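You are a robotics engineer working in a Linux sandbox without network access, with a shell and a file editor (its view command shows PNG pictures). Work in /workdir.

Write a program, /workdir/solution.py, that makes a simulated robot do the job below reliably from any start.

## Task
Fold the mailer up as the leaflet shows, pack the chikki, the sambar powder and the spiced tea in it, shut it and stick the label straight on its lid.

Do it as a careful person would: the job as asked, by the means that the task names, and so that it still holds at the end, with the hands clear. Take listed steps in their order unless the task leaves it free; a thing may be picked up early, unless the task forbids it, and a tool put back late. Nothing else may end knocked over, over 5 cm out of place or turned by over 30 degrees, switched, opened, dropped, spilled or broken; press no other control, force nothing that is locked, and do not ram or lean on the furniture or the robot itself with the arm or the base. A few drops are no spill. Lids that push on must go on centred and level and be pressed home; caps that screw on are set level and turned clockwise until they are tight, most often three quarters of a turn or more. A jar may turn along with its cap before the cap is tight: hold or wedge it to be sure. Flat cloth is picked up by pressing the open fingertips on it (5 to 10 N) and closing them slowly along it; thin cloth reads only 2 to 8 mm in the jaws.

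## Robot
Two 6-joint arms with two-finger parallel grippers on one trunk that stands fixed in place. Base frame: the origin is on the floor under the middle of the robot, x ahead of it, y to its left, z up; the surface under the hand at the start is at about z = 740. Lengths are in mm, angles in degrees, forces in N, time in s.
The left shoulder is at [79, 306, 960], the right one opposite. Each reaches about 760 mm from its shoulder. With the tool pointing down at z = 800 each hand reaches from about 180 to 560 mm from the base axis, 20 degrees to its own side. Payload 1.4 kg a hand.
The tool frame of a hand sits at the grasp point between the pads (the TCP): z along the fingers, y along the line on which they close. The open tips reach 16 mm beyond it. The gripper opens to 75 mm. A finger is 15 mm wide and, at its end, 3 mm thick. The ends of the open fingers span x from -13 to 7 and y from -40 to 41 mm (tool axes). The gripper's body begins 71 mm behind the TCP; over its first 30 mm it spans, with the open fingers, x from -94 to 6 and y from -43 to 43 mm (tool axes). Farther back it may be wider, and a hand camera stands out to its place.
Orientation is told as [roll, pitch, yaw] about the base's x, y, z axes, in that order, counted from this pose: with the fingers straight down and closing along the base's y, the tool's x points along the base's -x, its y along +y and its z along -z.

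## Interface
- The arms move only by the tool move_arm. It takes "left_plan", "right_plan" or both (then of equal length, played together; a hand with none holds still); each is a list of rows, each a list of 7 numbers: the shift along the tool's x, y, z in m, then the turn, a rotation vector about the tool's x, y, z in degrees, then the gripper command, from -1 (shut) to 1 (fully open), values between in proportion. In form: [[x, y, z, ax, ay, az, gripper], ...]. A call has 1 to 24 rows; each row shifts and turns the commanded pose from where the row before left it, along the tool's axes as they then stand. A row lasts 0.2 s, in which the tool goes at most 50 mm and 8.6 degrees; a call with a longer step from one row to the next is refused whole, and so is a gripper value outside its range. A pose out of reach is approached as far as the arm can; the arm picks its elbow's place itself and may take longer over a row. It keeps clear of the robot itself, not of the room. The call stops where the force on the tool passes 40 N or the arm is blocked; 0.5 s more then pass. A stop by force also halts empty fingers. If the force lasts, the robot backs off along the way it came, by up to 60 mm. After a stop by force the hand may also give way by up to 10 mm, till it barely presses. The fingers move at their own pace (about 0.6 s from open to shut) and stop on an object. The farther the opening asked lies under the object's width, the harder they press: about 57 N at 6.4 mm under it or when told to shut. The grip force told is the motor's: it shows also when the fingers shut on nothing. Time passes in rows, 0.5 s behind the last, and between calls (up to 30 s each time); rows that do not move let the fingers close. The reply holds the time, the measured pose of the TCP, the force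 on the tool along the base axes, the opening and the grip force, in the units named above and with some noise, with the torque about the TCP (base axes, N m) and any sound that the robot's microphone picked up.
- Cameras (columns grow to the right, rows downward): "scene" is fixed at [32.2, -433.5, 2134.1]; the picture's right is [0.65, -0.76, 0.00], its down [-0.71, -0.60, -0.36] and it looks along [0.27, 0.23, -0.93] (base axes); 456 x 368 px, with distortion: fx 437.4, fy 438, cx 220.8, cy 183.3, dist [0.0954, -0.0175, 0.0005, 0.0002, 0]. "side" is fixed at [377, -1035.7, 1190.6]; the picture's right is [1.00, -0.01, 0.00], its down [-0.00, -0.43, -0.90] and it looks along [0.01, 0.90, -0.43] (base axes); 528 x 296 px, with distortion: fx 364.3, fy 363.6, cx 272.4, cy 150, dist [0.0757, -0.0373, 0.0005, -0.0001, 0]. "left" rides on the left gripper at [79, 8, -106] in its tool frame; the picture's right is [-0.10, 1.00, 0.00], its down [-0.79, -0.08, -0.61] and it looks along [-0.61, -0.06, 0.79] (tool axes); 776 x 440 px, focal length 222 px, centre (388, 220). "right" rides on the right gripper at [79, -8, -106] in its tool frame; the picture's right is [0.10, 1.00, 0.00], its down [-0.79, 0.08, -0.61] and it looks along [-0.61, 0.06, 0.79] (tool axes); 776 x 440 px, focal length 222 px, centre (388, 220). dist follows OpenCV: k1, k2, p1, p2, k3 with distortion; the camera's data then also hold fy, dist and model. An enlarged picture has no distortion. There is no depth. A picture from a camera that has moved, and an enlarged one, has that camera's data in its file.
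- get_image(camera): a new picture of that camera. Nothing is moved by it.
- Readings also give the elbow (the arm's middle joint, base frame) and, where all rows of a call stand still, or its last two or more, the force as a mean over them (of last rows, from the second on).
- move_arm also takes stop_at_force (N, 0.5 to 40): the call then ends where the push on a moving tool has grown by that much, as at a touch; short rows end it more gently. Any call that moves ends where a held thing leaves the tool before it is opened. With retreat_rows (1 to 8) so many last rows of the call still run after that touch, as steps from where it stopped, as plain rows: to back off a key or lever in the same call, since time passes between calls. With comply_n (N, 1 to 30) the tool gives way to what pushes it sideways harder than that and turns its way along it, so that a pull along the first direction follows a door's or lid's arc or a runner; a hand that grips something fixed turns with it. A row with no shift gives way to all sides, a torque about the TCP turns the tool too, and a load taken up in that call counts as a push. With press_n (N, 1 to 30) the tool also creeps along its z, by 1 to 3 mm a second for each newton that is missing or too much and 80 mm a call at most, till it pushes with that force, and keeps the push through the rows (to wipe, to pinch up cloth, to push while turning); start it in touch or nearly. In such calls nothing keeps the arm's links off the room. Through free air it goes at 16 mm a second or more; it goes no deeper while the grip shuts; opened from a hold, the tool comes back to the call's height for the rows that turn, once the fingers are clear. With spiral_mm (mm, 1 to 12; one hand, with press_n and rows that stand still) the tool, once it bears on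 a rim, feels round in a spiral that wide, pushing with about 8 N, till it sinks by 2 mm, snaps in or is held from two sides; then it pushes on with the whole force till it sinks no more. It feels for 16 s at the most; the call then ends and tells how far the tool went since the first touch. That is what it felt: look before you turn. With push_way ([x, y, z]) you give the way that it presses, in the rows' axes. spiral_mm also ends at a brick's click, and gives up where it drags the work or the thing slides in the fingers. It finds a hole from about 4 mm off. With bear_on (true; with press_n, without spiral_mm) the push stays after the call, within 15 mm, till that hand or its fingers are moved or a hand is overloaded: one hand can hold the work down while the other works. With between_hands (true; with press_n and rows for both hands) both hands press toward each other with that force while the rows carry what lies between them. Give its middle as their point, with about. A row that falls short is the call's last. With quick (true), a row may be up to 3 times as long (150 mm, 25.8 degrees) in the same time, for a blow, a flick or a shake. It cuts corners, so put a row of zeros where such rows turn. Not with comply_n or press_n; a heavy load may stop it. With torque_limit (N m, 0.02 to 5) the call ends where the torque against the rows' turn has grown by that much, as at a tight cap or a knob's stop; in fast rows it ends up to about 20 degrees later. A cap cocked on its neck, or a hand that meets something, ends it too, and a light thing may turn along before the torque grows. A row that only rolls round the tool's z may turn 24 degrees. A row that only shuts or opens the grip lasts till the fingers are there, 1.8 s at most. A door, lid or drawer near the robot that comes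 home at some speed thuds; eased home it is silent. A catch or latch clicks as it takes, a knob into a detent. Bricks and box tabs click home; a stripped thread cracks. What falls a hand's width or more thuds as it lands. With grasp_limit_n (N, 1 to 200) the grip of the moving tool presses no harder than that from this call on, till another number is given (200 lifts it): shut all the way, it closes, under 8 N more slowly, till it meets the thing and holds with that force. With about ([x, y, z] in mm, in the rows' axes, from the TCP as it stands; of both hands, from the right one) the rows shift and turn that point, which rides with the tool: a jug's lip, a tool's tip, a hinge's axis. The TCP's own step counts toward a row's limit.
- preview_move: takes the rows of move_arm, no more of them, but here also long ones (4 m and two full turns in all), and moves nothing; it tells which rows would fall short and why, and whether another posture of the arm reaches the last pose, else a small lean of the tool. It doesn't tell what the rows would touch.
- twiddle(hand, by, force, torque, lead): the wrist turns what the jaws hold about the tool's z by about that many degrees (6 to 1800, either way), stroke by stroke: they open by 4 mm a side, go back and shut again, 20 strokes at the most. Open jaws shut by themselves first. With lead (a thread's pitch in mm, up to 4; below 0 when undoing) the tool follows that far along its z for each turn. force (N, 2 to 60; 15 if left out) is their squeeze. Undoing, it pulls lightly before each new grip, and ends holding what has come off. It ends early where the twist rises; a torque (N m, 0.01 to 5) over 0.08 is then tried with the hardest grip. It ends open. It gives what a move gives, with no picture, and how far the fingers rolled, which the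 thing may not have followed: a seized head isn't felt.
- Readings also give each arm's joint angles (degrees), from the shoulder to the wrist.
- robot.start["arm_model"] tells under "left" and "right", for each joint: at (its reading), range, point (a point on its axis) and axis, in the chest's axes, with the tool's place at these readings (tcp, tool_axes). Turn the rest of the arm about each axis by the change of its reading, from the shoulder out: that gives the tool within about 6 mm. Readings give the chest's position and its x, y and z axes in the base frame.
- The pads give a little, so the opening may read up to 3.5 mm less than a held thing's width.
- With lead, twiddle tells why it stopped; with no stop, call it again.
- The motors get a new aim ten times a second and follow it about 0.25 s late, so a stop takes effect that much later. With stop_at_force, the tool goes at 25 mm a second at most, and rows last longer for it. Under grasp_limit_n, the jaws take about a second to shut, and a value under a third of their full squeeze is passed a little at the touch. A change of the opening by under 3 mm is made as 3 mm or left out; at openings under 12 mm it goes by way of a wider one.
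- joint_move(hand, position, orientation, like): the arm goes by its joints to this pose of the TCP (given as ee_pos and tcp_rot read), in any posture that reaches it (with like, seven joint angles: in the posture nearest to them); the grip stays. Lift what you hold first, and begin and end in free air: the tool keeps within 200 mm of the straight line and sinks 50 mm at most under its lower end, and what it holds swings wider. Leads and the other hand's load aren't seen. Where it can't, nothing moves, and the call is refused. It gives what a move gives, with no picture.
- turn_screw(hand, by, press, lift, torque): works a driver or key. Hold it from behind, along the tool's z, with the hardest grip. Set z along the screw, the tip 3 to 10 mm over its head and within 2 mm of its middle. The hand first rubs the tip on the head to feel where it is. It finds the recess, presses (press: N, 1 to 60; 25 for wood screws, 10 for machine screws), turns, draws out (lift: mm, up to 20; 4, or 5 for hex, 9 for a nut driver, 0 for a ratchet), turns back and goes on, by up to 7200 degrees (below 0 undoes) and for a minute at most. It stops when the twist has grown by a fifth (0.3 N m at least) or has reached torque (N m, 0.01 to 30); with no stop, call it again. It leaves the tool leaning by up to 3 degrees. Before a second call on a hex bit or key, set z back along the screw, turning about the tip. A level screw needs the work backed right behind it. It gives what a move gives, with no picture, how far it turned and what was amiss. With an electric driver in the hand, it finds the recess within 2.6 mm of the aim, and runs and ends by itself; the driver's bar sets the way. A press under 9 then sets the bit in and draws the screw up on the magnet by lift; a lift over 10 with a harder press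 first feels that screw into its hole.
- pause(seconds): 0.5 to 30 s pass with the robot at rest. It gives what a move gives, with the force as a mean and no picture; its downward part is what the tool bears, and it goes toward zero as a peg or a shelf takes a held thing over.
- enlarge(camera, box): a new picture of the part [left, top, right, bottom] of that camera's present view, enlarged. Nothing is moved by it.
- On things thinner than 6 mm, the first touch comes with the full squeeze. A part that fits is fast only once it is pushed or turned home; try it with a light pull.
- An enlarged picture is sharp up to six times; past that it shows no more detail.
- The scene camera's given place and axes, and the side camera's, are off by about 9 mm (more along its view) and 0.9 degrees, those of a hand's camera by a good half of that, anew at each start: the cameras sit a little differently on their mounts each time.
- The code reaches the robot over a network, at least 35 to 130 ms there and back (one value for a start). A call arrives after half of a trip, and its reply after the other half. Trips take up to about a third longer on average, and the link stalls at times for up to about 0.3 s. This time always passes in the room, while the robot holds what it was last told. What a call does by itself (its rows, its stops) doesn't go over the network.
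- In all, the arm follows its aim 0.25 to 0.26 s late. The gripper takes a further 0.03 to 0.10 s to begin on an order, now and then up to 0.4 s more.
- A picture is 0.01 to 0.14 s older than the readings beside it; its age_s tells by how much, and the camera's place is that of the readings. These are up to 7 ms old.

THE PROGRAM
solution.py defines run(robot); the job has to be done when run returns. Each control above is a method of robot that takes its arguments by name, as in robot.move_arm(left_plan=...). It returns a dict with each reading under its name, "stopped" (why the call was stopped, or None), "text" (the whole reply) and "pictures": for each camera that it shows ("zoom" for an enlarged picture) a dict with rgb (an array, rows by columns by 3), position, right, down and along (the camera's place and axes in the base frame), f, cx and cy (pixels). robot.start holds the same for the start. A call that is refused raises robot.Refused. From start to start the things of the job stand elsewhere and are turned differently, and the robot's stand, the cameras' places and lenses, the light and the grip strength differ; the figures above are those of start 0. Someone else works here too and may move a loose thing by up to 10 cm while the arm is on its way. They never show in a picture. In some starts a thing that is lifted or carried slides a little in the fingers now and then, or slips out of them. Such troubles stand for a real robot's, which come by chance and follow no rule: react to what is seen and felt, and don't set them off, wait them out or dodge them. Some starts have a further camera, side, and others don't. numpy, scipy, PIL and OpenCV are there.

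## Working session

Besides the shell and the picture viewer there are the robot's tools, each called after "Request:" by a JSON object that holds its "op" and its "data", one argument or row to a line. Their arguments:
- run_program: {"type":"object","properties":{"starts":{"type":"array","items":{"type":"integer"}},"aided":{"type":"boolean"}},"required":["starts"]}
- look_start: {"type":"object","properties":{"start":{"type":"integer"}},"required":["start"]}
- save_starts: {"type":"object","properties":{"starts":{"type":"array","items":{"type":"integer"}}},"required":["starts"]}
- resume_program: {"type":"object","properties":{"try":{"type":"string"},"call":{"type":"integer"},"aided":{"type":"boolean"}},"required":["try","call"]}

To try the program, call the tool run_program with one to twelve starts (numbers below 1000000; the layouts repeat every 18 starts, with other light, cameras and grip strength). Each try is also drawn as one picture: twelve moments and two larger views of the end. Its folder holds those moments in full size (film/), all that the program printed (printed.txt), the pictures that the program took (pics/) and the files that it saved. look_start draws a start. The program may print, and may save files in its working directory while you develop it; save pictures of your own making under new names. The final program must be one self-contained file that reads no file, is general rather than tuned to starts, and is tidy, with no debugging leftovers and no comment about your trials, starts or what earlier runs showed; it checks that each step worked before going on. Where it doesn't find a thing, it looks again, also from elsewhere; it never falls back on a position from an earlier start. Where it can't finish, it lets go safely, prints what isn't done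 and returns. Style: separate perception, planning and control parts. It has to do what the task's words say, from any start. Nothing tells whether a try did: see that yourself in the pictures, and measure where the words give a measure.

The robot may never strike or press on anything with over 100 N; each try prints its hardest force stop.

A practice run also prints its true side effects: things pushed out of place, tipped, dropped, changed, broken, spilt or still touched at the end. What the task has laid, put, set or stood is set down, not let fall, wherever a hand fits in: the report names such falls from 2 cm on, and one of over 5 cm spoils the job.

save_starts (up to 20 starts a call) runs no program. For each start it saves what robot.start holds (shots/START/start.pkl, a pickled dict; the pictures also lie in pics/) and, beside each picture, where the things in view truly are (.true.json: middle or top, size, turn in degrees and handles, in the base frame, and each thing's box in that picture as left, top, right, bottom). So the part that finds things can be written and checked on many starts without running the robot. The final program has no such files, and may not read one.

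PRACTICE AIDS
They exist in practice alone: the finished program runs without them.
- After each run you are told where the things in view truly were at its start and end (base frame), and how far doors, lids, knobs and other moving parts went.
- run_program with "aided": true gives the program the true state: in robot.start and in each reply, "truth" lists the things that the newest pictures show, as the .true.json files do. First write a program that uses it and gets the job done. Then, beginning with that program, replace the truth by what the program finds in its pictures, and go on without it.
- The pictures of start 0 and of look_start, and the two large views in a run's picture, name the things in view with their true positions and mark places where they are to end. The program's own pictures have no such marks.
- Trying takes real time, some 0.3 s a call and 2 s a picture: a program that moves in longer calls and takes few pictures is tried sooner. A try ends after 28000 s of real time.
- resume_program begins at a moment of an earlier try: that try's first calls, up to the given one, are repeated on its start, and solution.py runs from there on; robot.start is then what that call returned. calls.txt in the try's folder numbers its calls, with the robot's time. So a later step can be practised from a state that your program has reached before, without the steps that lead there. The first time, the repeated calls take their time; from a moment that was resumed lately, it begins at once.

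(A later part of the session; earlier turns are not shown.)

```bash
cd /workdir && cat parts/50_control*.py; cat parts/42_aims*.py
```

```text
# ============================================================================
# Control: the arms
# ============================================================================

def spaced(start, aims, step, turn):
    """The way through some aims, cut into rows of at most this step and turn."""
    rows = []
    for goal in aims:
        change = difference(start.tcp, goal.tcp)
        count = max(np.linalg.norm(change[:3]) / step, np.linalg.norm(change[3:]) / turn,
                    np.linalg.norm(goal.push - start.push) / 2.5, abs(goal.gap - start.gap) / max(step, 8), 0.1)
        count = int(np.ceil(count))
        rows += [start.toward(goal, (i + 1) / count) for i in range(count)]
        start = goal
    return rows


class Hand:
    """One arm: what it reads, what it was told, and where its fingers truly are."""

    FRICTION = vec(0.15, 0.4, 0.35, 0.2, 0.22, 0.15)  # how far each joint trails its command
    STIFFNESS = vec(80, 80, 80, 11, 11, 11) * 1000 * np.pi / 180  # N mm a degree

    def __init__(self, name, start):
        self.name, self.sign = name, 1 if name == "left" else -1
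        self.linkage = Linkage(start["arm_model"][name], np.array(start["chest position"]))
        self.read(start)
        self.errors = Errors(self.linkage, inverse(self.reading) @ camera_pose(start["pictures"][name]))
        self.restart(self.gap)
        self.trim = np.zeros(3)  # added to its aims, against what it was found to miss them by
        self.hold = self.load = None  # how it holds the mailer; points of what it carries, in the tool's frame

    def read(self, reply):
        self.reading = read_pose(reply[self.name + "_ee_pos"], reply[self.name + "_tcp_rot"])
        self.q = self.linkage.solve(self.reading)[0]
        self.gap, self.squeeze = reply[self.name + "_finger_gap"], reply[self.name + "_grip_force"]

    def restart(self, gap):
        """Takes the measured pose as the commanded one."""
        tcp = self.tcp
        self.aim = Aim(tcp[:3, 3], tcp[:3, :3], gap, (0, 0, 0))
        self.command, self.aim_q, self.lead, self.behind = self.reading, self.q, np.zeros(6), False

    def rebase(self):
        """Puts the aim where the standing command truly leads, after the errors have been estimated anew."""
        tcp = self.errors.true_tcp(self.aim_q)
        self.aim = self.aim.but(place=apply(tcp, self.aim.on), rotation=tcp[:3, :3])

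    @property
    def tcp(self):
        return self.errors.true_tcp(self.q)

    def camera(self):
        return self.tcp @ self.errors.true_mount()

    def balls(self):
        return arm_balls(self.errors, self.q, self.gap)

    def balls_at(self, aim):
        return arm_balls(self.errors, self.errors.reading_for(aim.tcp)[0], aim.gap)

    def margin(self, aim):
        return self.errors.reading_for(aim.tcp)[1]

    def row(self, aim):
        """The row that reaches an aim: each joint leads by its friction and by its share of the push."""
        q = self.linkage.within_range(self.errors.reading_for(aim.tcp)[0], aim.on)
        self.lead = np.clip(self.lead + 3 * (q - self.aim_q), -self.FRICTION, self.FRICTION)
        _, points, axes = self.linkage.chain(q)
        strain = np.cross(axes, aim.place - points) @ aim.push / self.STIFFNESS
        limits = self.linkage.LIMITS
        command = self.linkage.forward(np.clip(q + self.lead + strain, limits[:, 0] + 0.7, limits[:, 1] - 0.7))
        step = difference(self.command, command)
        excess = max(np.linalg.norm(step[:3]) / 49, np.linalg.norm(step[3:]) / 8.4, 1)
        step, self.behind = step / excess, excess > 1
        self.command, self.aim, self.aim_q = self.command @ nudge(step), aim, q
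        return [*(step[:3] / 1000).tolist(), *step[3:].tolist(), float(np.clip(aim.gap / 37.5 - 1, -1, 1))]


class Motion:
    """Moves the hands along ways given as aims in the base frame."""

    def __init__(self, robot):
        self.robot = robot
        self.left, self.right = Hand("left", robot.start), Hand("right", robot.start)
        self.hands = (self.left, self.right)
        self.reply, self.clicks = robot.start, 0

    def take(self, reply):
        for hand in self.hands:
            hand.read(reply)
        self.clicks += sum(line.count("click") for line in reply["text"].splitlines() if "heard" in line)
        self.reply = reply
        return reply

    def play(self, ways, **options):
        """Plays rows for one hand or both; tells why it stopped, if it did."""
        length = max(len(way) for way in ways.values())
        for start in range(0, length, 24):
            plans = {}
            for hand, way in ways.items():
                rows = (way + [way[-1]] * length)[start:min(length, start + 24)]
                plans[hand.name + "_plan"] = [hand.row(aim) for aim in rows]
            reply = self.take(self.robot.move_arm(**plans, **options))
            if reply["stopped"] or "now the measured one" in reply["text"]:
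                self.start_over(self.hands if reply["stopped"] else ways, ways)
                return reply["stopped"] or "a pose was out of reach"
        if any(hand.behind for hand in ways):
            return self.play({hand: [hand.aim] * 3 for hand in ways}, **options)
        return None

    def start_over(self, stopped, moving):
        """After a stop the commands are the measured poses; an idle hand that holds the mailer pushes again."""
        holding = {hand: hand.aim for hand in stopped if hand.hold is not None and hand not in moving}
        for hand in stopped:
            hand.restart(hand.aim.gap)
        if holding and not any(hand.hold for hand in moving):
            self.play({hand: spaced(hand.aim, [aim], 20, 5) for hand, aim in holding.items()})

    def go(self, hand, aims, step=35, turn=6, **options):
        return self.play({hand: spaced(hand.aim, aims, step, turn)}, **options)

    def travel(self, hand, postures, aim, **options):
        """Goes through these postures by the joints, so that the wrist never meets its stops, and ends at an aim."""
        frames = [hand.errors.true_tcp(q) for q in joint_way([hand.aim_q] + postures, 10)[:-1]]
        gaps = np.interp(np.linspace(0, 1, len(frames)), (0.3, 0.7), (hand.aim.gap, aim.gap))
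        way = [Aim(frame[:3, 3], frame[:3, :3], gap, (0, 0, 0)) for frame, gap in zip(frames, gaps)]
        return self.go(hand, way + [aim], 45, 8, **options)

    def resync(self, hand):
        """Where the robot has led a hand off its way, takes it to the commanded pose; it must be in free air."""
        off = difference(hand.reading, hand.command)
        if np.linalg.norm(off[:3]) > 9 or np.linalg.norm(off[3:]) > 4:
            try:
                self.take(self.robot.joint_move(hand=hand.name, position=hand.command[:3, 3].tolist(),
                                                orientation=[float(a) for a in told_angles(hand.command)]))
            except self.robot.Refused:
                hand.restart(hand.aim.gap)
                return "the arm doesn't get to its aim"
        return self.reply["stopped"]


# ============================================================================
# Planning: aims for a hand, and manoeuvres made of them
# ============================================================================

class Aim:
    """Where a point of the hand is to be, how the tool is turned, how far it is open and how it pushes there."""

    def __init__(self, place, rotation, gap=0.0, on=(0, 0, 16), push=(0, 0, 0)):
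        self.on, self.gap, self.push = np.array(on, float), float(gap), np.array(push, float)
        self.place, self.rotation = np.array(place, float), rotation

    @property
    def tcp(self):
        return pose(self.place - self.rotation @ self.on, self.rotation)

    def but(self, **changes):
        return Aim(**{**vars(self), **changes})

    def moved(self, shift):
        return self.but(place=self.place + shift)

    def on_point(self, on):
        """The same pose of the tool, told by another of its points."""
        return self.but(on=on, place=apply(self.tcp, on))

    def backed(self, distance):
        return self.moved(-self.rotation[:, 2] * distance)

    def pressing(self, force):
        return self.but(push=-EZ * force)

    def into(self, frame):
        """This aim, given in a frame, in the frame's parent."""
        turn = frame[:3, :3]
        return self.but(place=apply(frame, self.place), rotation=turn @ self.rotation, push=turn @ self.push)

    def toward(self, goal, part):
        start = apply(self.tcp, goal.on)
        return Aim(start + (goal.place - start) * part,
                   self.rotation @ rot(turn_of(self.rotation.T @ goal.rotation) * part),
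                   self.gap + (goal.gap - self.gap) * part, goal.on, self.push + (goal.push - self.push) * part)


def stance(camera, lean=0, pitch=0):
    """The tool's rotation with its camera toward a heading, its body leaning to +x and its fingers pitched to +y."""
    return rot(EX * pitch) @ rot(EY * lean) @ rot(EZ * (camera - 180)) @ FINGERS_DOWN


def make_stances(tilts):
    """Rotations of the tool, spread evenly over these tilts from straight down."""
    return [rot(vec(cosd(way), sind(way), 0) * tilt) @ rot(EZ * roll) @ FINGERS_DOWN for tilt in tilts
            for way in np.linspace(0, 360, 1 + int(27 * sind(tilt)), endpoint=False) for roll in range(0, 360, 20)]


STANCES = make_stances((0, 12, 24, 36, 48))


def touch(place, rotation, way=-EZ, gap=0.0):
    """The aim that puts the fingertips' foremost point along a way at a place."""
    local, balls = way @ rotation, hand_balls(gap)[:8]
    weights = np.exp(balls @ local / 1.5)
    middle = weights @ balls / weights.sum()
    return Aim(place, rotation, gap, middle + local * ((balls @ local).max() + 1.8 - middle @ local))


def pinch(name, spot, way, flip, angles, gap=0.0, out=0.0):
    """Fingers on both faces of a panel, at a spot of the flat blank and pointing along a heading there."""
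    pointing = vec(cosd(way), sind(way), 0)
    aim = Aim(vec(*spot, CARD / 2) - pointing * out, tool_axes(pointing, EZ * flip), gap)
    return aim.into(placed(name, angles))


def moment(angle, length):
    """The moment, in N mm, with which a crease of this length resists being bent to an angle."""
    return np.sign(angle) * 2.2 * length * np.radians(min(abs(angle), 0.343 * abs(angle) + 7))


def spring_back(angle):
    """The angle at which a crease comes to rest after being held at this one."""
    return 0.635 * (angle - 10.6)


def between(angles, target, parts):
    """Shapes on the way from some crease angles to a target."""
    return [{name: angles[name] + (angle - angles[name]) * part for name, angle in target.items()} for part in parts]


class Manoeuvre:
    """What one hand does, in the mailer's frame. It has variants, of which the one with most room is chosen."""

    touched, working = (), 30  # what the fingers may meet, and with how many mm of their ends
    leeway, changes = 60, [{}]  # of a hold: how far the hand draws back from it, and the shapes that it lasts through

    def __init__(self, hand, angles):
        """angles: the mailer's crease angles, which looks may keep up to date."""
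        self.hand, self.side, self.angles = hand, -hand.sign, angles
        self.variant = self.table = None

    def variants(self):
        raise NotImplementedError

    def stages(self):
        """Telling moments of the present variant: each an aim, and the crease angles that have changed by then."""
        raise NotImplementedError

    def cost(self):
        """How much of its room the present variant is worth less than the best liked."""
        return 0.0

    def tabulate(self):
        variants, costs, groups = list(self.variants()), [], {}
        for index, self.variant in enumerate(variants):
            costs.append(self.cost())
            for aim, changes in self.stages():
                groups.setdefault((4 * round(aim.gap / 4), *changes.items()), []).append((index, aim.tcp))
        groups = [(gap, {**self.angles, **dict(changes)}, *map(np.array, zip(*rows)))
                  for (gap, *changes), rows in groups.items()]
        return variants, np.array(costs), groups

    def rate(self, frame, blocks, other_arm=None):
        """The variants, their costs and their eases: 1 is ample, under 0.25 may brush, under 0 is out of reach."""
        self.table = variants, costs, groups = self.table or self.tabulate()
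        eases, postures = np.full(len(variants), 1.3), []
        for _, _, indices, tcps in groups:
            q, margin = self.hand.errors.reading_for(frame @ tcps)
            np.minimum.at(eases, indices, (margin - 3) / 11)
            postures.append(q)
        for (gap, angles, indices, _), q in zip(groups, postures):
            hopeful = eases[indices] > min(-0.7, eases.max() - 0.01)
            if hopeful.any():
                room = Room(frame, angles, blocks, other_arm, self.touched)
                found = room.eases(arm_balls(self.hand.errors, q[hopeful], gap), self.working)
                np.minimum.at(eases, indices[hopeful], np.min(list(found.values()), 0))
        return variants, costs, eases

    def choose(self, frame, blocks, other_arm=None):
        """Takes the best variant and tells its ease."""
        variants, costs, eases = self.rate(frame, blocks, other_arm)
        best = (eases - costs * step(eases, 0, 0.5)).argmax()
        self.variant = variants[best]
        return eases[best]

    def sweep(self, frame):
        """The balls of the arm at each stage."""
        return np.array([self.hand.balls_at(aim.into(frame)) for aim, _ in self.stages()])

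    def shapes(self):
        """The first, the middle and the last of the shapes that the mailer goes through."""
        changes = [changes for _, changes in self.stages()]
        return [changes[0], changes[len(changes) // 2], changes[-1]]


def roomiest(hand, aims, rooms):
    """The first of some aims at which an arm has ample room, or else the one at which it has most."""
    return max(aims, key=lambda aim: min(45, *(room.gap(hand.balls_at(aim)) for room in rooms)))


def best_of(manoeuvres, frame, blocks):
    """Of manoeuvres with the same end, the ease of the one with most room, and that one."""
    return max(((each.choose(frame, blocks) - each.cost() / 2, each) for each in manoeuvres), key=first)
```

```bash
cd /workdir && cat parts/44_man*.py
```

```text
# ============================================================================
# Planning: the manoeuvres that hold the mailer
# ============================================================================

WALL_X, WALL_TOP = 94.8, 66.0


def strip(side):
    return [("outer", side), ("top", side), ("inner", side)]


def ears(side):
    return [("front ear", side), ("back ear", side)]


def walls(side):
    return ["front"] + strip(side) + ears(side)


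class Press(Manoeuvre):
    """Fingertips bear on one of some spots."""

    working, leeway = 12, 40

    def __init__(self, hand, angles, spots, touched, stances=STANCES, gap=0):
        super().__init__(hand, angles)
        self.spots, self.touched, self.stances, self.gap = np.array(spots, float), touched, stances, gap

    def variants(self):
        return itertools.product(self.spots, self.stances)

    def cost(self):
        return 0.5 * (1 + self.variant[1][2, 2])

    def aim(self):
        return touch(*self.variant, gap=self.gap)

    def stages(self):
        aim = Aim(self.variant[0] + EZ * 4, self.variant[1], self.gap, (0, 0, 14))
        return [(aim.backed(32), {})] + [(aim, changes) for changes in self.changes]


class Straddle(Manoeuvre):
    """Pinches the standing front wall down to its foot, where it holds the base against the lid's pull."""

    touched, working, leeway = ("table", "base", "front"), 75, 130

    def variants(self):
        return (22, 15, 30)

    def cost(self):
        return abs(self.variant - 22) / 30

    def aim(self, y, up, gap, force=0):
        rotation = stance(90 - 90 * self.side, self.side * self.variant)
        place = vec(-15 * self.side, y, CARD) + rotation[:, 2] * up / rotation[2, 2]
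        return Aim(place, rotation, gap, (7, 0, 16), -EZ * force)

    def stages(self):
        return [(self.aim(-45, 40, 75), {}), (self.aim(-59, 0, 3), {"base": 0})]


class EarGrip(Manoeuvre):
    """Pinches a folded ear, by which its wall can be set upright."""

    working = 100
    UPRIGHT = 87.5  # a side wall's top lands on a wall that leans in, and on the ear of one that leans far out

    def __init__(self, hand, angles, name):
        super().__init__(hand, angles)
        self.name, self.wall, self.touched = name, PANELS[name].parent, [name]

    def variants(self):
        return itertools.product(range(-30, 50, 5), SIDES)

    def cost(self):
        return abs(self.variant[0]) / 200

    def aim(self, gap, out=0, changes=()):
        """The fingers point down along the ear, slanting toward its crease."""
        (slant, flip, *_), (side, end) = self.variant, np.sign(PANELS[self.name].crease[:2])
        spot, way = (side * (133 + max(slant, 0) / 8), end * 94.5), heading((-side * sind(slant), -end * cosd(slant)))
        return pinch(self.name, spot, way, flip, {**self.angles, **dict(changes)}, gap, out)

    def stages(self):
        upright = {self.wall: 90}
        return [(self.aim(22, 30), {}), (self.aim(22), {}), (self.aim(3, 0, upright), upright)]


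class WallGrip(Manoeuvre):
    """Pinches a finished side wall from above, to hold the box or to drag it."""

    working = 40

    def __init__(self, hand, angles):
        super().__init__(hand, angles)
        self.touched = walls(self.side)

    def variants(self):
        return itertools.product((15, 5, 25, -5), (-12, -25))

    def cost(self):
        return abs(self.variant[0] - 15) / 100 + abs(self.variant[1] + 12) / 200

    def aim(self, gap, out=0):
        pitch, y = self.variant
        rotation = stance(-90, 0, pitch)
        return Aim(vec(self.side * WALL_X, y, 40) - rotation[:, 2] * out, rotation, gap)

    def stages(self):
        return [(self.aim(32, 32), {}), (self.aim(32), {})]


# ============================================================================
# Planning: the manoeuvres that fold the walls
# ============================================================================

class Lever(Manoeuvre):
    """Starts a flat panel: one fingertip pins its crease, the other squeezes its edge, and the hand tips over."""

    touched = ["table"] + NAMES
    # how far from the middle line, the panel's width there, how far to tip, the pull toward the crease, seconds held
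    PLANS = {"inner": ((0,), 61.4, 40, 6, 2), "front": ((50, 78), 62.3, 38, 7, 2), "back": ((112,), 61, 45, 7, 4)}

    def __init__(self, hand, angles, name):
        super().__init__(hand, angles)
        self.name, self.panel = name, PANELS[name]
        self.spots, width, self.top, self.pull, self.hold = self.PLANS.get(name) or self.PLANS[name[0]]
        self.inset, self.span = 1 if name == "back" else 2, width - 3
        self.rest = -2.4  # the tilt with one fingertip on the card and the other barely on the table

    def variants(self):
        return itertools.product((-1,) if self.name == "back" else SIDES, self.spots, (0, -15, 15))

    def cost(self):
        return abs(self.variant[2]) / 30 + (self.variant[1] - self.spots[0]) / 200

    def aim(self, tilt, width, gap, force=0, up=0, pinning=1.0, pull=0):
        """width: between the fingertips; pinning: the share of the force that is shifted to the one on the crease."""
        panel, (flip, spot, lean) = self.panel, self.variant
        upright = rot(panel.out * lean) @ tool_axes(-EZ, -panel.out * flip)
        corner = -7.5 * np.sign(upright[2, 0]) * bool(lean)
        pin = panel.crease + EX * self.side * spot + panel.out * self.inset + EZ * (CARD / 2 + up)
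        pin += panel.axis * (upright[:, 0] @ panel.axis) * corner
        aim = Aim(pin, rot(panel.axis * (tilt + self.rest)) @ upright, gap, (corner, flip * width / 2, 16),
                  -EZ * force - panel.out * pull)
        return aim.on_point((corner, flip * width / 2 * pinning, 16))

    def stages(self):
        return [(self.aim(tilt, self.span, self.span), {self.name: tilt}) for tilt in (0, self.top)]


def levers(left, right, angles, name):
    """The ways of starting a panel. The back wall is caught only by its ear, which the left hand holds best."""
    return [Lever(hand, angles, name) for hand in ([left] if name == "back" else [left, right])]


class PushOver(Manoeuvre):
    """Folds the started front wall: a finger's pad drives its edge, then the fingertip its face."""

    touched, working = ("table", "front"), 70
    WIDTH, TOP = 62.3, 149

    def variants(self):
        return itertools.product((30, 20, 40), (10, 15))

    def cost(self):
        return abs(self.variant[0] - 30) / 50 + (self.variant[1] - 10) / 25

    def aim(self, angle, over, drive=0, load=1.0, out=0, up=0):
        """over: how far the fingertip reaches past the edge; drive: the push along the panel."""
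        panel, rotation = PANELS["front"], stance(0, *self.variant)
        bent, pointing = panel.bend(angle), rotation[:, 2]
        outward, normal, slant = bent[:3, :3] @ panel.out, bent[:3, 2], unit(pointing * (0, 1, 1))
        edge = apply(bent, panel.crease + EX * 15 + panel.out * self.WIDTH - EZ * CARD / 2)
        if slant @ normal < 0:
            tip, lever = edge + pointing * over / (pointing @ slant), self.WIDTH
        else:
            tip, lever = edge - outward * over, self.WIDTH - over
        gap = np.interp(angle, (45, 100), (75, 25))
        ears = 0.5 * max(angle - 136, 0)  # from there on they bear on the side walls
        push = normal * load * (moment(max(angle, 11), 190) / lever + ears) - outward * drive
        aim = Aim(tip + panel.out * out + EZ * up, rotation, gap, (5, -np.sign(rotation[1, 1]) * gap / 2, 16), push)
        return aim.into(placed("base", self.angles))

    def stages(self):
        return [(self.aim(angle, over), {"front": angle}) for angle, over in ((14, 15), (70, 16), (self.TOP, 18))]


class LiftBack(Manoeuvre):
    """Folds the back wall by the lid, which is pinched at its wing."""

    working, FOLD = 100, 35
    # for each of three grips the back, lid and wing angles that it leads through
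    LIFTS = [[(45, -10, 35), (76, -20, 35)], [(82, -21, 35), (108, -30, 35)],
             [(100, -32, 30), (122, -44, 30), (138, -51, 30)]]
    END = (82, -27, 0)

    def __init__(self, hand, angles):
        super().__init__(hand, angles)
        self.wing = "wing", self.side
        self.touched = [self.wing, "lid"]
        self.lifts = [lift for lift in self.LIFTS if spring_back(lift[-1][0]) > angles["back"] + 5] or self.LIFTS[-1:]

    def variants(self):
        """The fingers' slant on the wing in each lift; the wrist needs more of it as the wall comes up."""
        return itertools.product(*[(0, -10, 10), (10, 20), (32, 24, 38)][-len(self.lifts):])

    def cost(self):
        return (abs(self.variant[0]) + abs(self.variant[-1] - 32)) / 100

    def shape(self, back, lid, wing):
        return {"back": back, "lid": lid, self.wing: wing}

    def aim(self, shape, slant, gap=0, load=1.0, out=0):
        side, angles = self.side, self.shape(*shape)
        aim = pinch(self.wing, (side * 105, 170), 90 + side * (90 + slant), side, angles, gap, out)
        _, along, normal = placed("back", angles)[:3, :3].T
        across = (moment(shape[0], 190) - moment(shape[1], 174)) / 62.7 + 0.4
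        return aim.but(push=load * (across * normal - 4 * along))

    def ready(self, out=0):
        """The open fingers round the wing as it lies."""
        lid, slant = placed("lid", self.angles)[:3, :3], self.variant[0]
        aim = self.aim((self.angles["back"], self.angles["lid"], self.FOLD), slant, 32, 0)
        return aim.moved(lid @ vec(self.side * cosd(slant) * out, sind(slant) * out,
                                   (self.angles[self.wing] - self.FOLD) / 5.5))

    def stages(self):
        moments = [(lift[end], slant) for slant, lift in zip(self.variant, self.lifts) for end in (0, -1)]
        return [(self.ready(48), {})] + [(self.aim(shape, slant, 3), self.shape(*shape))
                                         for shape, slant in moments + [(self.END, self.variant[-1])]]


class EarFold(EarGrip):
    """Folds an ear in, pinched by its faces, as far as the hand has room to."""

    def variants(self):
        """A front ear that is left standing out is lifted by the rising side wall, and bends the front wall back."""
        return itertools.product(range(-10, 66, 5), SIDES, (144,) if self.wall == "front" else (144, 122))

    def cost(self):
        return (144 - self.variant[2]) / 60

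    def start(self):
        """The angle that the shutting fingers turn the ear to; the more they slant, the nearer the wing is."""
        angle = self.angles[self.name]
        return angle + np.clip(12 - angle, 12, 26) + max(self.variant[0], 0) / 4

    def ready(self, gap, out=0):
        ahead = {self.name: self.start()}
        return self.aim(gap, out, ahead).moved(self.aim(0).place - self.aim(0, 0, ahead).place)

    def shape(self, angle):
        return {self.name: angle, self.wall: min(self.angles[self.wall], 84)}

    def stages(self):
        shapes = [self.shape(angle) for angle in (45, 65, 85, 105, 122, 133, 144)
                  if self.start() < angle <= self.variant[2]]
        return [(self.ready(26, out), {}) for out in (35, 0)] + [(self.aim(3, 0, each), each) for each in shapes]


def strip_shape(side, outer, rest, lead=0):
    """The angles of a side strip whose two further creases are bent by so much in all."""
    return dict(zip(strip(side), (outer, (rest - lead) / 2, (rest + lead) / 2)))


class Scoop(Manoeuvre):
    """Raises an outer side wall: a finger slides under the started strip, and the jaws take it up by its end."""

    WAY, END = [(12, 28), (30, 24), (60, 20), (90, 18)], (52, 16)  # the outer crease, and the two others together

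    def __init__(self, hand, angles):
        super().__init__(hand, angles)
        self.touched = strip(self.side) + ["table"]

    def variants(self):
        return range(-20, 25, 5)

    def under(self, x, z):
        rotation = stance(-90, 0, self.variant)
        rotation = rot(EY * self.side * 52) @ rotation
        return Aim((self.side * x, 0, z), rotation, 30, (0, np.sign(rotation[0, 1] * self.side) * 18, 16))

    def now(self):
        return {name: self.angles[name] for name in strip(self.side)}

    def shape(self, outer, rest):
        return strip_shape(self.side, outer, rest, 14)

    def aim(self, shape, gap=0, out=0):
        rotation = rot(EY * self.side * (90 - sum(shape.values()))) @ stance(-90, 0, self.variant)
        return Aim(apply(placed(("inner", self.side), shape), (self.side * (217 + out), 0, CARD / 2)), rotation, gap)

    def stages(self):
        shapes = [self.shape(*each) for each in self.WAY]
        return [(self.under(x, 4), {}) for x in (245, 220)] + [(self.aim(each, 3), each) for each in shapes]


class Roll(Manoeuvre):
    """Rolls an inner wall over the ears and down into the box, between one finger within and one without."""

    working = 80
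    # how far the two inner creases are bent together, the hand's lean, the outer wall's angle
    WAY = [(40, 35, 70), (55, 32, 80), (73, 27, 87), (93, 22, 87), (113, 14, 87), (132, 6, 88), (151, 0, 89),
           (165, 0, 90), (180, 0, 90)]

    def __init__(self, hand, angles):
        super().__init__(hand, angles)
        self.touched = strip(self.side) + ears(self.side)

    def variants(self):
        return range(-10, 25, 5)

    def cost(self):
        return abs(self.variant - 10) / 100

    def aim(self, rest, lean, outer, load=1.0, off=0):
        side, shape = self.side, strip_shape(self.side, outer, rest)
        inner, rotation = placed(("inner", side), shape), rot(EY * side * lean) @ stance(-90, 0, self.variant)
        tip, finger, gap = apply(inner, (side * 214, -8, -off)), -np.sign(rotation[0, 1] * side), 60
        if rest > 83:
            top, across = apply(placed(("outer", side), shape), (side * 161.2, -8, 0)), -finger * rotation[:, 1]
            gap = max((top - tip) @ across, (side * 99.7 - tip[0]) / across[0]) + np.interp(rest, (83, 113), (10, 0))
            gap = np.clip(gap + off / 2, 0, 72)
        push = inner[:3, 2] * moment(rest / 2, 112) / 46 * (np.interp(rest, (93, 132), (1, 0)), 1, 1)
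        push -= (side * np.interp(rest, (55, 93, 132), (0, 1.5, 0)), 0, np.interp(rest, (93, 132, 165), (0, 2, 0)))
        return Aim(tip, rotation, gap, (0, finger * (gap / 2 + np.interp(rest, (65, 123), (3.5, 0))), 16), push * load)

    def now(self):
        outer, top, inner = (self.angles[name] for name in strip(self.side))
        return min(top + inner, 145), outer

    def lean(self, rest, outer):
        """A wall that has sprung out after rolling is hooked, and needs more lean till it stands again."""
        return min(np.interp(rest, *np.array([(20, 38, 0)] + self.WAY).T[:2]) + (87 - outer) * step(rest, 50, 80), 50)

    def ready(self, off):
        rest, outer = self.now()
        return self.aim(rest, self.lean(rest, outer), outer, 0, off)

    def way(self):
        rest, outer = self.now()
        upright = [(rest - 6, self.lean(rest, each), each, 0) for each in np.linspace(outer, 89, 5)[1:]]
        return upright * bool(rest > 60) + [each for each in self.WAY if each[0] > rest + 5]

    def stages(self):
        """The back wall is held upright meanwhile."""
        way = [(self.aim(*each), {**strip_shape(self.side, each[2], each[0]), "back": 91}) for each in self.way()]
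        return [(self.ready(0), {})] + way


# ============================================================================
# Planning: the manoeuvres that close the lid
# ============================================================================

class LidFold(Manoeuvre):
    """Folds a wing or the flap, pinched by its faces; the lid is swayed to where the arm has room."""

    working = 100

    def __init__(self, hand, angles, name):
        super().__init__(hand, angles)
        self.name, self.touched, side = name, [name], self.side
        if name == "flap":
            self.spots, self.ways = [(side * x, 272) for x in (0, 30, 55)], [-90 - side * a for a in range(0, 51, 10)]
            self.top, self.lids, self.leave = 118, (-40, -30, -20, -5), 14
        else:
            self.spots, self.ways = [(side * 122, 197), (side * 120, 180)], [-90 - side * a for a in range(0, 81, 10)]
            self.top, self.lids, self.leave = 110, (-25, -15, -5, 5), 17

    def variants(self):
        return itertools.product(self.spots, self.ways, SIDES, self.lids, self.lids)

    def cost(self):
        early, late = self.variant[3:]
        return (abs(early - self.angles["lid"]) + abs(late - early)) / 200

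    def aim(self, lid, angle, gap=0, out=0):
        return pinch(self.name, *self.variant[:3], {**self.angles, "lid": lid, self.name: angle}, gap, out)

    def way(self):
        """The lid's angle and the panel's, from now till the panel is bent farthest."""
        lid, angle = self.angles["lid"], self.angles[self.name]
        return [(np.interp(part, (0, 0.35, 1), (lid, *self.variant[3:])), angle + (self.top - angle) * part)
                for part in np.linspace(0, 1, 7)]

    def end(self):
        return self.leave - 14, max(spring_back(self.top), self.angles[self.name])

    def stages(self):
        way = self.way()
        moments = [(*way[0], 34, 42)] + [(*each, 3, 0) for each in way[::2]] + [(*self.end(), 34, 38)]
        return [(self.aim(*each), {"lid": each[0], self.name: each[1]}) for each in moments]


class LidRaise(LidFold):
    """Only stands the lid up, by a wing that stays as it is."""

    def __init__(self, hand, angles):
        super().__init__(hand, angles, ("wing", -hand.sign))
        self.ways = [-90 - self.side * slant for slant in range(30, 111, 10)]
        self.top, self.lids = angles[self.name], (0,)


class WingRoll(Manoeuvre):
    """Bends a wing on toward the lid's inside, between one fingertip on it and one on the lid's back."""

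    working, TOP = 60, 159

    def __init__(self, hand, angles):
        super().__init__(hand, angles)
        self.wing = "wing", self.side
        self.touched = [self.wing, "lid"]

    def variants(self):
        return itertools.product(range(10, 50, 5), (-20, -10, 0, 10, 20), SIDES)

    def way(self):
        return [angle for angle in (20, 45, 70, 90, 110, 125, 140) if angle > self.angles[self.wing] + 5] + [self.TOP]

    def shape(self, angle, lid):
        """lid: its angle at rest, from which the push on the wing sways it a little."""
        return {"lid": lid + np.interp(angle, (0, 45, 90, 125), (0, 5, 2, 0)), self.wing: angle}

    def aim(self, shape, off=0, load=1.0, gap=None):
        (slant, lean, flip), side, angle = self.variant, self.side, shape[self.wing]
        lid, wing = (placed(name, {**self.angles, **shape}) for name in ("lid", self.wing))
        pointing = (-side * cosd(slant) * cosd(lean), -sind(slant), -cosd(slant) * sind(lean))
        rotation, normal = lid[:3, :3] @ tool_axes(pointing, EZ * flip * side), lid[:3, 2]
        tip, closing = apply(wing, (side * 128, 193.7, -off)), rotation[:, 1] @ normal
        if gap is None:
            gap = min(75, (tip - lid[:3, 3]) @ normal / abs(closing) + np.interp(angle, (90, 120, 138), (75, 14, 0)))
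        push = wing[:3, 2] * 170 * np.radians(np.clip(angle, 0, 0.365 * angle + 6.7)) / 41 * load
        push -= normal * (push @ normal) * np.interp(angle, (115, 138), (0, 1))
        across = gap / 2 + np.interp(angle, (0, 40, 70, 120), (6, 3.5, 3, 0))
        return Aim(tip, rotation, gap, (np.interp(angle, (20, 60), (0, 4)), np.sign(closing) * across, 16), push)

    def ready(self, out=0):
        return self.aim({self.wing: self.angles[self.wing]}, 12, 0).moved(EX * self.side * out)

    def stages(self):
        shapes = [self.shape(angle, self.angles["lid"]) for angle in self.way()]
        return [(self.ready(), {})] + [(self.aim(each), each) for each in shapes]


class Shut(Manoeuvre):
    """Brings the lid down with one fingertip on its back, while the other keeps the flap aimed into the box."""

    touched, working = ("flap", "lid", "front"), 70
    # the lid's angle, the flap's, where the fingertip is on the flap, the hand's pitch
    WAY = [(14, 104, 43, 5), (28, 104, 43, 8), (42, 106, 43, 10), (52, 113, 43, 12), (58, 113, 42, 12),
           (64, 113, 39, 12), (71, 109, 32, 12)]

    def variants(self):
        return itertools.product((0, -15 * self.side), (0, 10 * self.side, 20 * self.side), (0, 180))

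    def clip(self, lid, flap, reach, pitch, slack=0, off=0, load=1.0):
        """slack: how far the finger at the lid's back stays off it."""
        (x, lean, camera), shape, rest = self.variant, {"back": 90, "lid": lid, "flap": flap}, self.angles["flap"]
        lid_frame, flap_frame, rotation = placed("lid", shape), placed("flap", shape), stance(camera, lean, pitch)
        normal, hinge = lid_frame[:3, 2], vec(x, 59, 64.2)
        finger = np.sign(rotation[:, 1] @ normal)
        tip, across = apply(flap_frame, (x, 236.6 + reach, -off)), finger * rotation[:, 1]
        gap = min(75, (tip - lid_frame[:3, 3]) @ normal / (across @ normal) + slack)
        on_flap = flap_frame[:3, 2] * 290 * np.clip((flap - rest) / (0.6 * rest + 11), 0, 1) / reach
        missing = np.interp(lid, (0, 12), (0, 300)) - cross(tip - hinge, on_flap)[0]
        on_lid = max(missing / cross(tip - across * gap - hinge, normal)[0], 0) * np.interp(slack, (0, 14), (1, 0))
        on = (0, finger * (gap / 2 + np.interp(flap, (70, 130), (2.5, 0))), 16)
        return Aim(tip, rotation, gap, on, load * (on_flap + normal * on_lid) * (1, 0.15, 0.8))

    def ready(self, off):
        return self.clip(self.angles["lid"], self.angles["flap"], 43, 5, 50, off, 0)

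    def way(self):
        """Aims, each with the lid's and the flap's angle, till the flap is within the front wall."""
        lid = self.angles["lid"]
        moments = [(lid + 3, max(85, self.angles["flap"]), 43, 2, 40), (max(lid, 6), 100, 43, 3, 8)]
        moments += [each for each in self.WAY if each[0] > min(lid, 45)]
        return [(self.clip(*each), {"lid": each[0], "flap": each[1]}) for each in moments]

    def press(self, lid, along, load, off=0):
        """One fingertip on the lid's back, so far from its hinge."""
        (x, lean, camera), frame = self.variant, placed("lid", {"back": 90, "lid": lid})
        rotation = stance(camera, lean, np.interp(lid, (70, 90), (15, 0)))
        return Aim(apply(frame, (x, 121.7 + along, -off)), rotation, 75, (0, np.sign(rotation[1, 1]) * 39, 16),
                   frame[:3, 2] * load * 355 / along)

    def stages(self):
        closing = [(self.ready(14), {})] + self.way() if self.angles["lid"] < 62 else []
        return closing + [(self.press(lid, 90, 0), {"lid": lid, "flap": 92}) for lid in (75, 90)]


# ============================================================================
# Planning: the manoeuvres with the cartons and the label
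# ============================================================================

# x and height at which each carton lies in the box, well clear of the wings that slide down beside the walls
BERTHS = {"chikki": (38, 0), "sambar powder": (-19, 0), "spiced tea": (-19, 22)}
LABEL_ON_LID = pose((10, 0, WALL_TOP))


def within_box(frame):
    return (np.abs(frame[:2, 3]) < (85, 50)).all()


def berths(name):
    """The poses at which a carton may be let go in the box."""
    x, level = BERTHS[name]
    return [pose((x, 4, CARD + 1 + level), rot(EZ * yaw)) for yaw in (90, -90)]


class Carry(Manoeuvre):
    """Takes a carton by its long sides from where it lies to one of some poses."""

    touched, working = ["table", "base"] + walls(1) + walls(-1), 75

    def __init__(self, hand, angles, size, source, targets):
        super().__init__(hand, angles)
        self.size, self.source, self.targets = size, source, targets

    @property
    def target(self):
        return self.variant[-1]

    def variants(self):
        return itertools.product(range(-40, 41, 10), (0, -10, 10), (0, 180), (25, 13), (0, -0.3, 0.3), self.targets)

    def cost(self):
        pitch, lean, _, slack, along, _ = self.variant
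        return abs(pitch) / 200 + abs(lean) / 25 + (25 - slack) / 40 + 2 * abs(along)

    def grip(self, gap, up=0):
        """In the carton's frame; the fingers' lowest corner stays clear of the table."""
        pitch, lean, turn, _, along, _ = self.variant
        rotation = rot(EX * lean) @ rot(EY * pitch) @ rot(EZ * turn) @ FINGERS_DOWN
        height = max(7 + abs(lean) / 3, self.size[2] - 20) + abs(pitch) / 20
        return Aim((along * self.size[0], 0, height + up), rotation, gap)

    def load(self):
        return apply(inverse(self.grip(0).tcp), np.mgrid[-3:4, -3:4:3, :1].reshape(3, -1).T * self.size / 6)

    def take(self, source, up=0):
        return self.grip(min(self.size[1] + self.variant[3], 75), up).into(source)

    def put(self, gap, up=0):
        return self.grip(gap).into(self.target).moved(EZ * up)

    def stages(self):
        return [(self.take(self.source, up), {}) for up in (0, 50)] + [
            (self.put(self.size[1] + 5, up), {}) for up in (0, 80)]


class Stick(Manoeuvre):
    """Takes the label by its free end, and lays it on the lid from its far end on."""

    touched, working = (("thing", 0), "lid", "front", "flap"), 28
    FREE, OVERHANG = 76, 30  # the label's length ahead of the fingertips, and beyond the feeder's edge

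    def __init__(self, hand, angles, source):
        """The feeder is the first of the blocks."""
        super().__init__(hand, angles)
        self.source = source

    def variants(self):
        return itertools.product(range(-60, 76, 15), (15, 25, 35, 45), SIDES)

    def cost(self):
        return abs(self.variant[0]) / 300 + abs(self.variant[1] - 25) / 100

    def grip(self, gap, out=0, up=0):
        """In the label's frame."""
        slant, pitch, flip = self.variant
        spot = vec(np.interp(slant, (-45, 45), (-16, 16)), LABEL[1] / 2 - self.FREE, up)
        return Aim(spot, rot(EX * -pitch) @ tool_axes((-sind(slant), cosd(slant), 0), EZ * flip), gap).backed(out)

    def clasp(self, gap):
        """The same grip with the free end bent up about the feeder's edge, so that it lies along the fingers."""
        aim, edge = self.grip(gap), EY * (self.OVERHANG - LABEL[1] / 2)
        return aim.but(place=edge + rot(EX * -self.variant[1]) @ (aim.place - edge))

    def view(self):
        """From here the camera sees the label's whole face."""
        return self.grip(40, 35, 45)

    def load(self):
        """The label droops from the fingers."""
        points = [(x, y, -0.6 * (y + self.FREE - LABEL[1] / 2)) for x in (-30, 0, 30) for y in (-20, 10, 35)]
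        return apply(inverse(self.grip(0).tcp), points)

    def lay(self, up, gap=0, out=0):
        """With the fingers so high, the label's far end meets the lid where it is to lie."""
        short = self.FREE - np.sqrt(self.FREE ** 2 - up ** 2) + 0.02 * up
        return self.grip(gap, out, up).moved(EY * short).into(LABEL_ON_LID)

    def stages(self):
        taking = [aim.into(self.source) for aim in (self.view(), self.grip(34, 30), self.grip(34))]
        return [(aim, {}) for aim in taking + [self.lay(58, 2), self.lay(12, 2)]]

    def low_sweep(self, frame):
        """The balls of the arm while the other hand pins the label."""
        return np.array([self.hand.balls_at(aim.into(frame)) for aim in (self.lay(20), self.lay(12, 12, 25))])


def label_presser(hand, angles, y):
    stances = [stance(90 + hand.sign * turn, -hand.sign * lean, pitch)
               for turn in (45, 70, 90, 110) for lean in (15, 25, 35) for pitch in (0, -15, -25)]
    return Press(hand, angles, [apply(LABEL_ON_LID, (0, y, 0))], ["lid", "flap"], stances)


def plan_stick(hands, frame, angles, source, blocks, tried):
    """The way of taking the label that has most room, and leaves most for the other hand to pin it.

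    Ways like those that have been tried count for less, and so does reaching across the robot's body.
    """
    best, most = None, -np.inf
    for hand, other in (hands, hands[::-1]):
        stick, pin = Stick(hand, angles, source), label_presser(other, angles, 28)
        across = 0.5 * step(-hand.sign * (frame @ source)[1, 3], 50, 200)
        for stick.variant, cost, ease in zip(*stick.rate(frame, blocks)):
            if min(ease, 0.9) - 2 * cost - across > most:
                worth = min(ease, 0.9, pin.choose(frame, blocks, stick.low_sweep(frame))) - 2 * cost - across
                worth -= 0.3 * sum(each.hand is hand and abs(each.variant[0] - stick.variant[0]) < 20 for each in tried)
                if worth > most:
                    best, most = (stick, stick.variant), worth
    stick, stick.variant = best
    return stick
```

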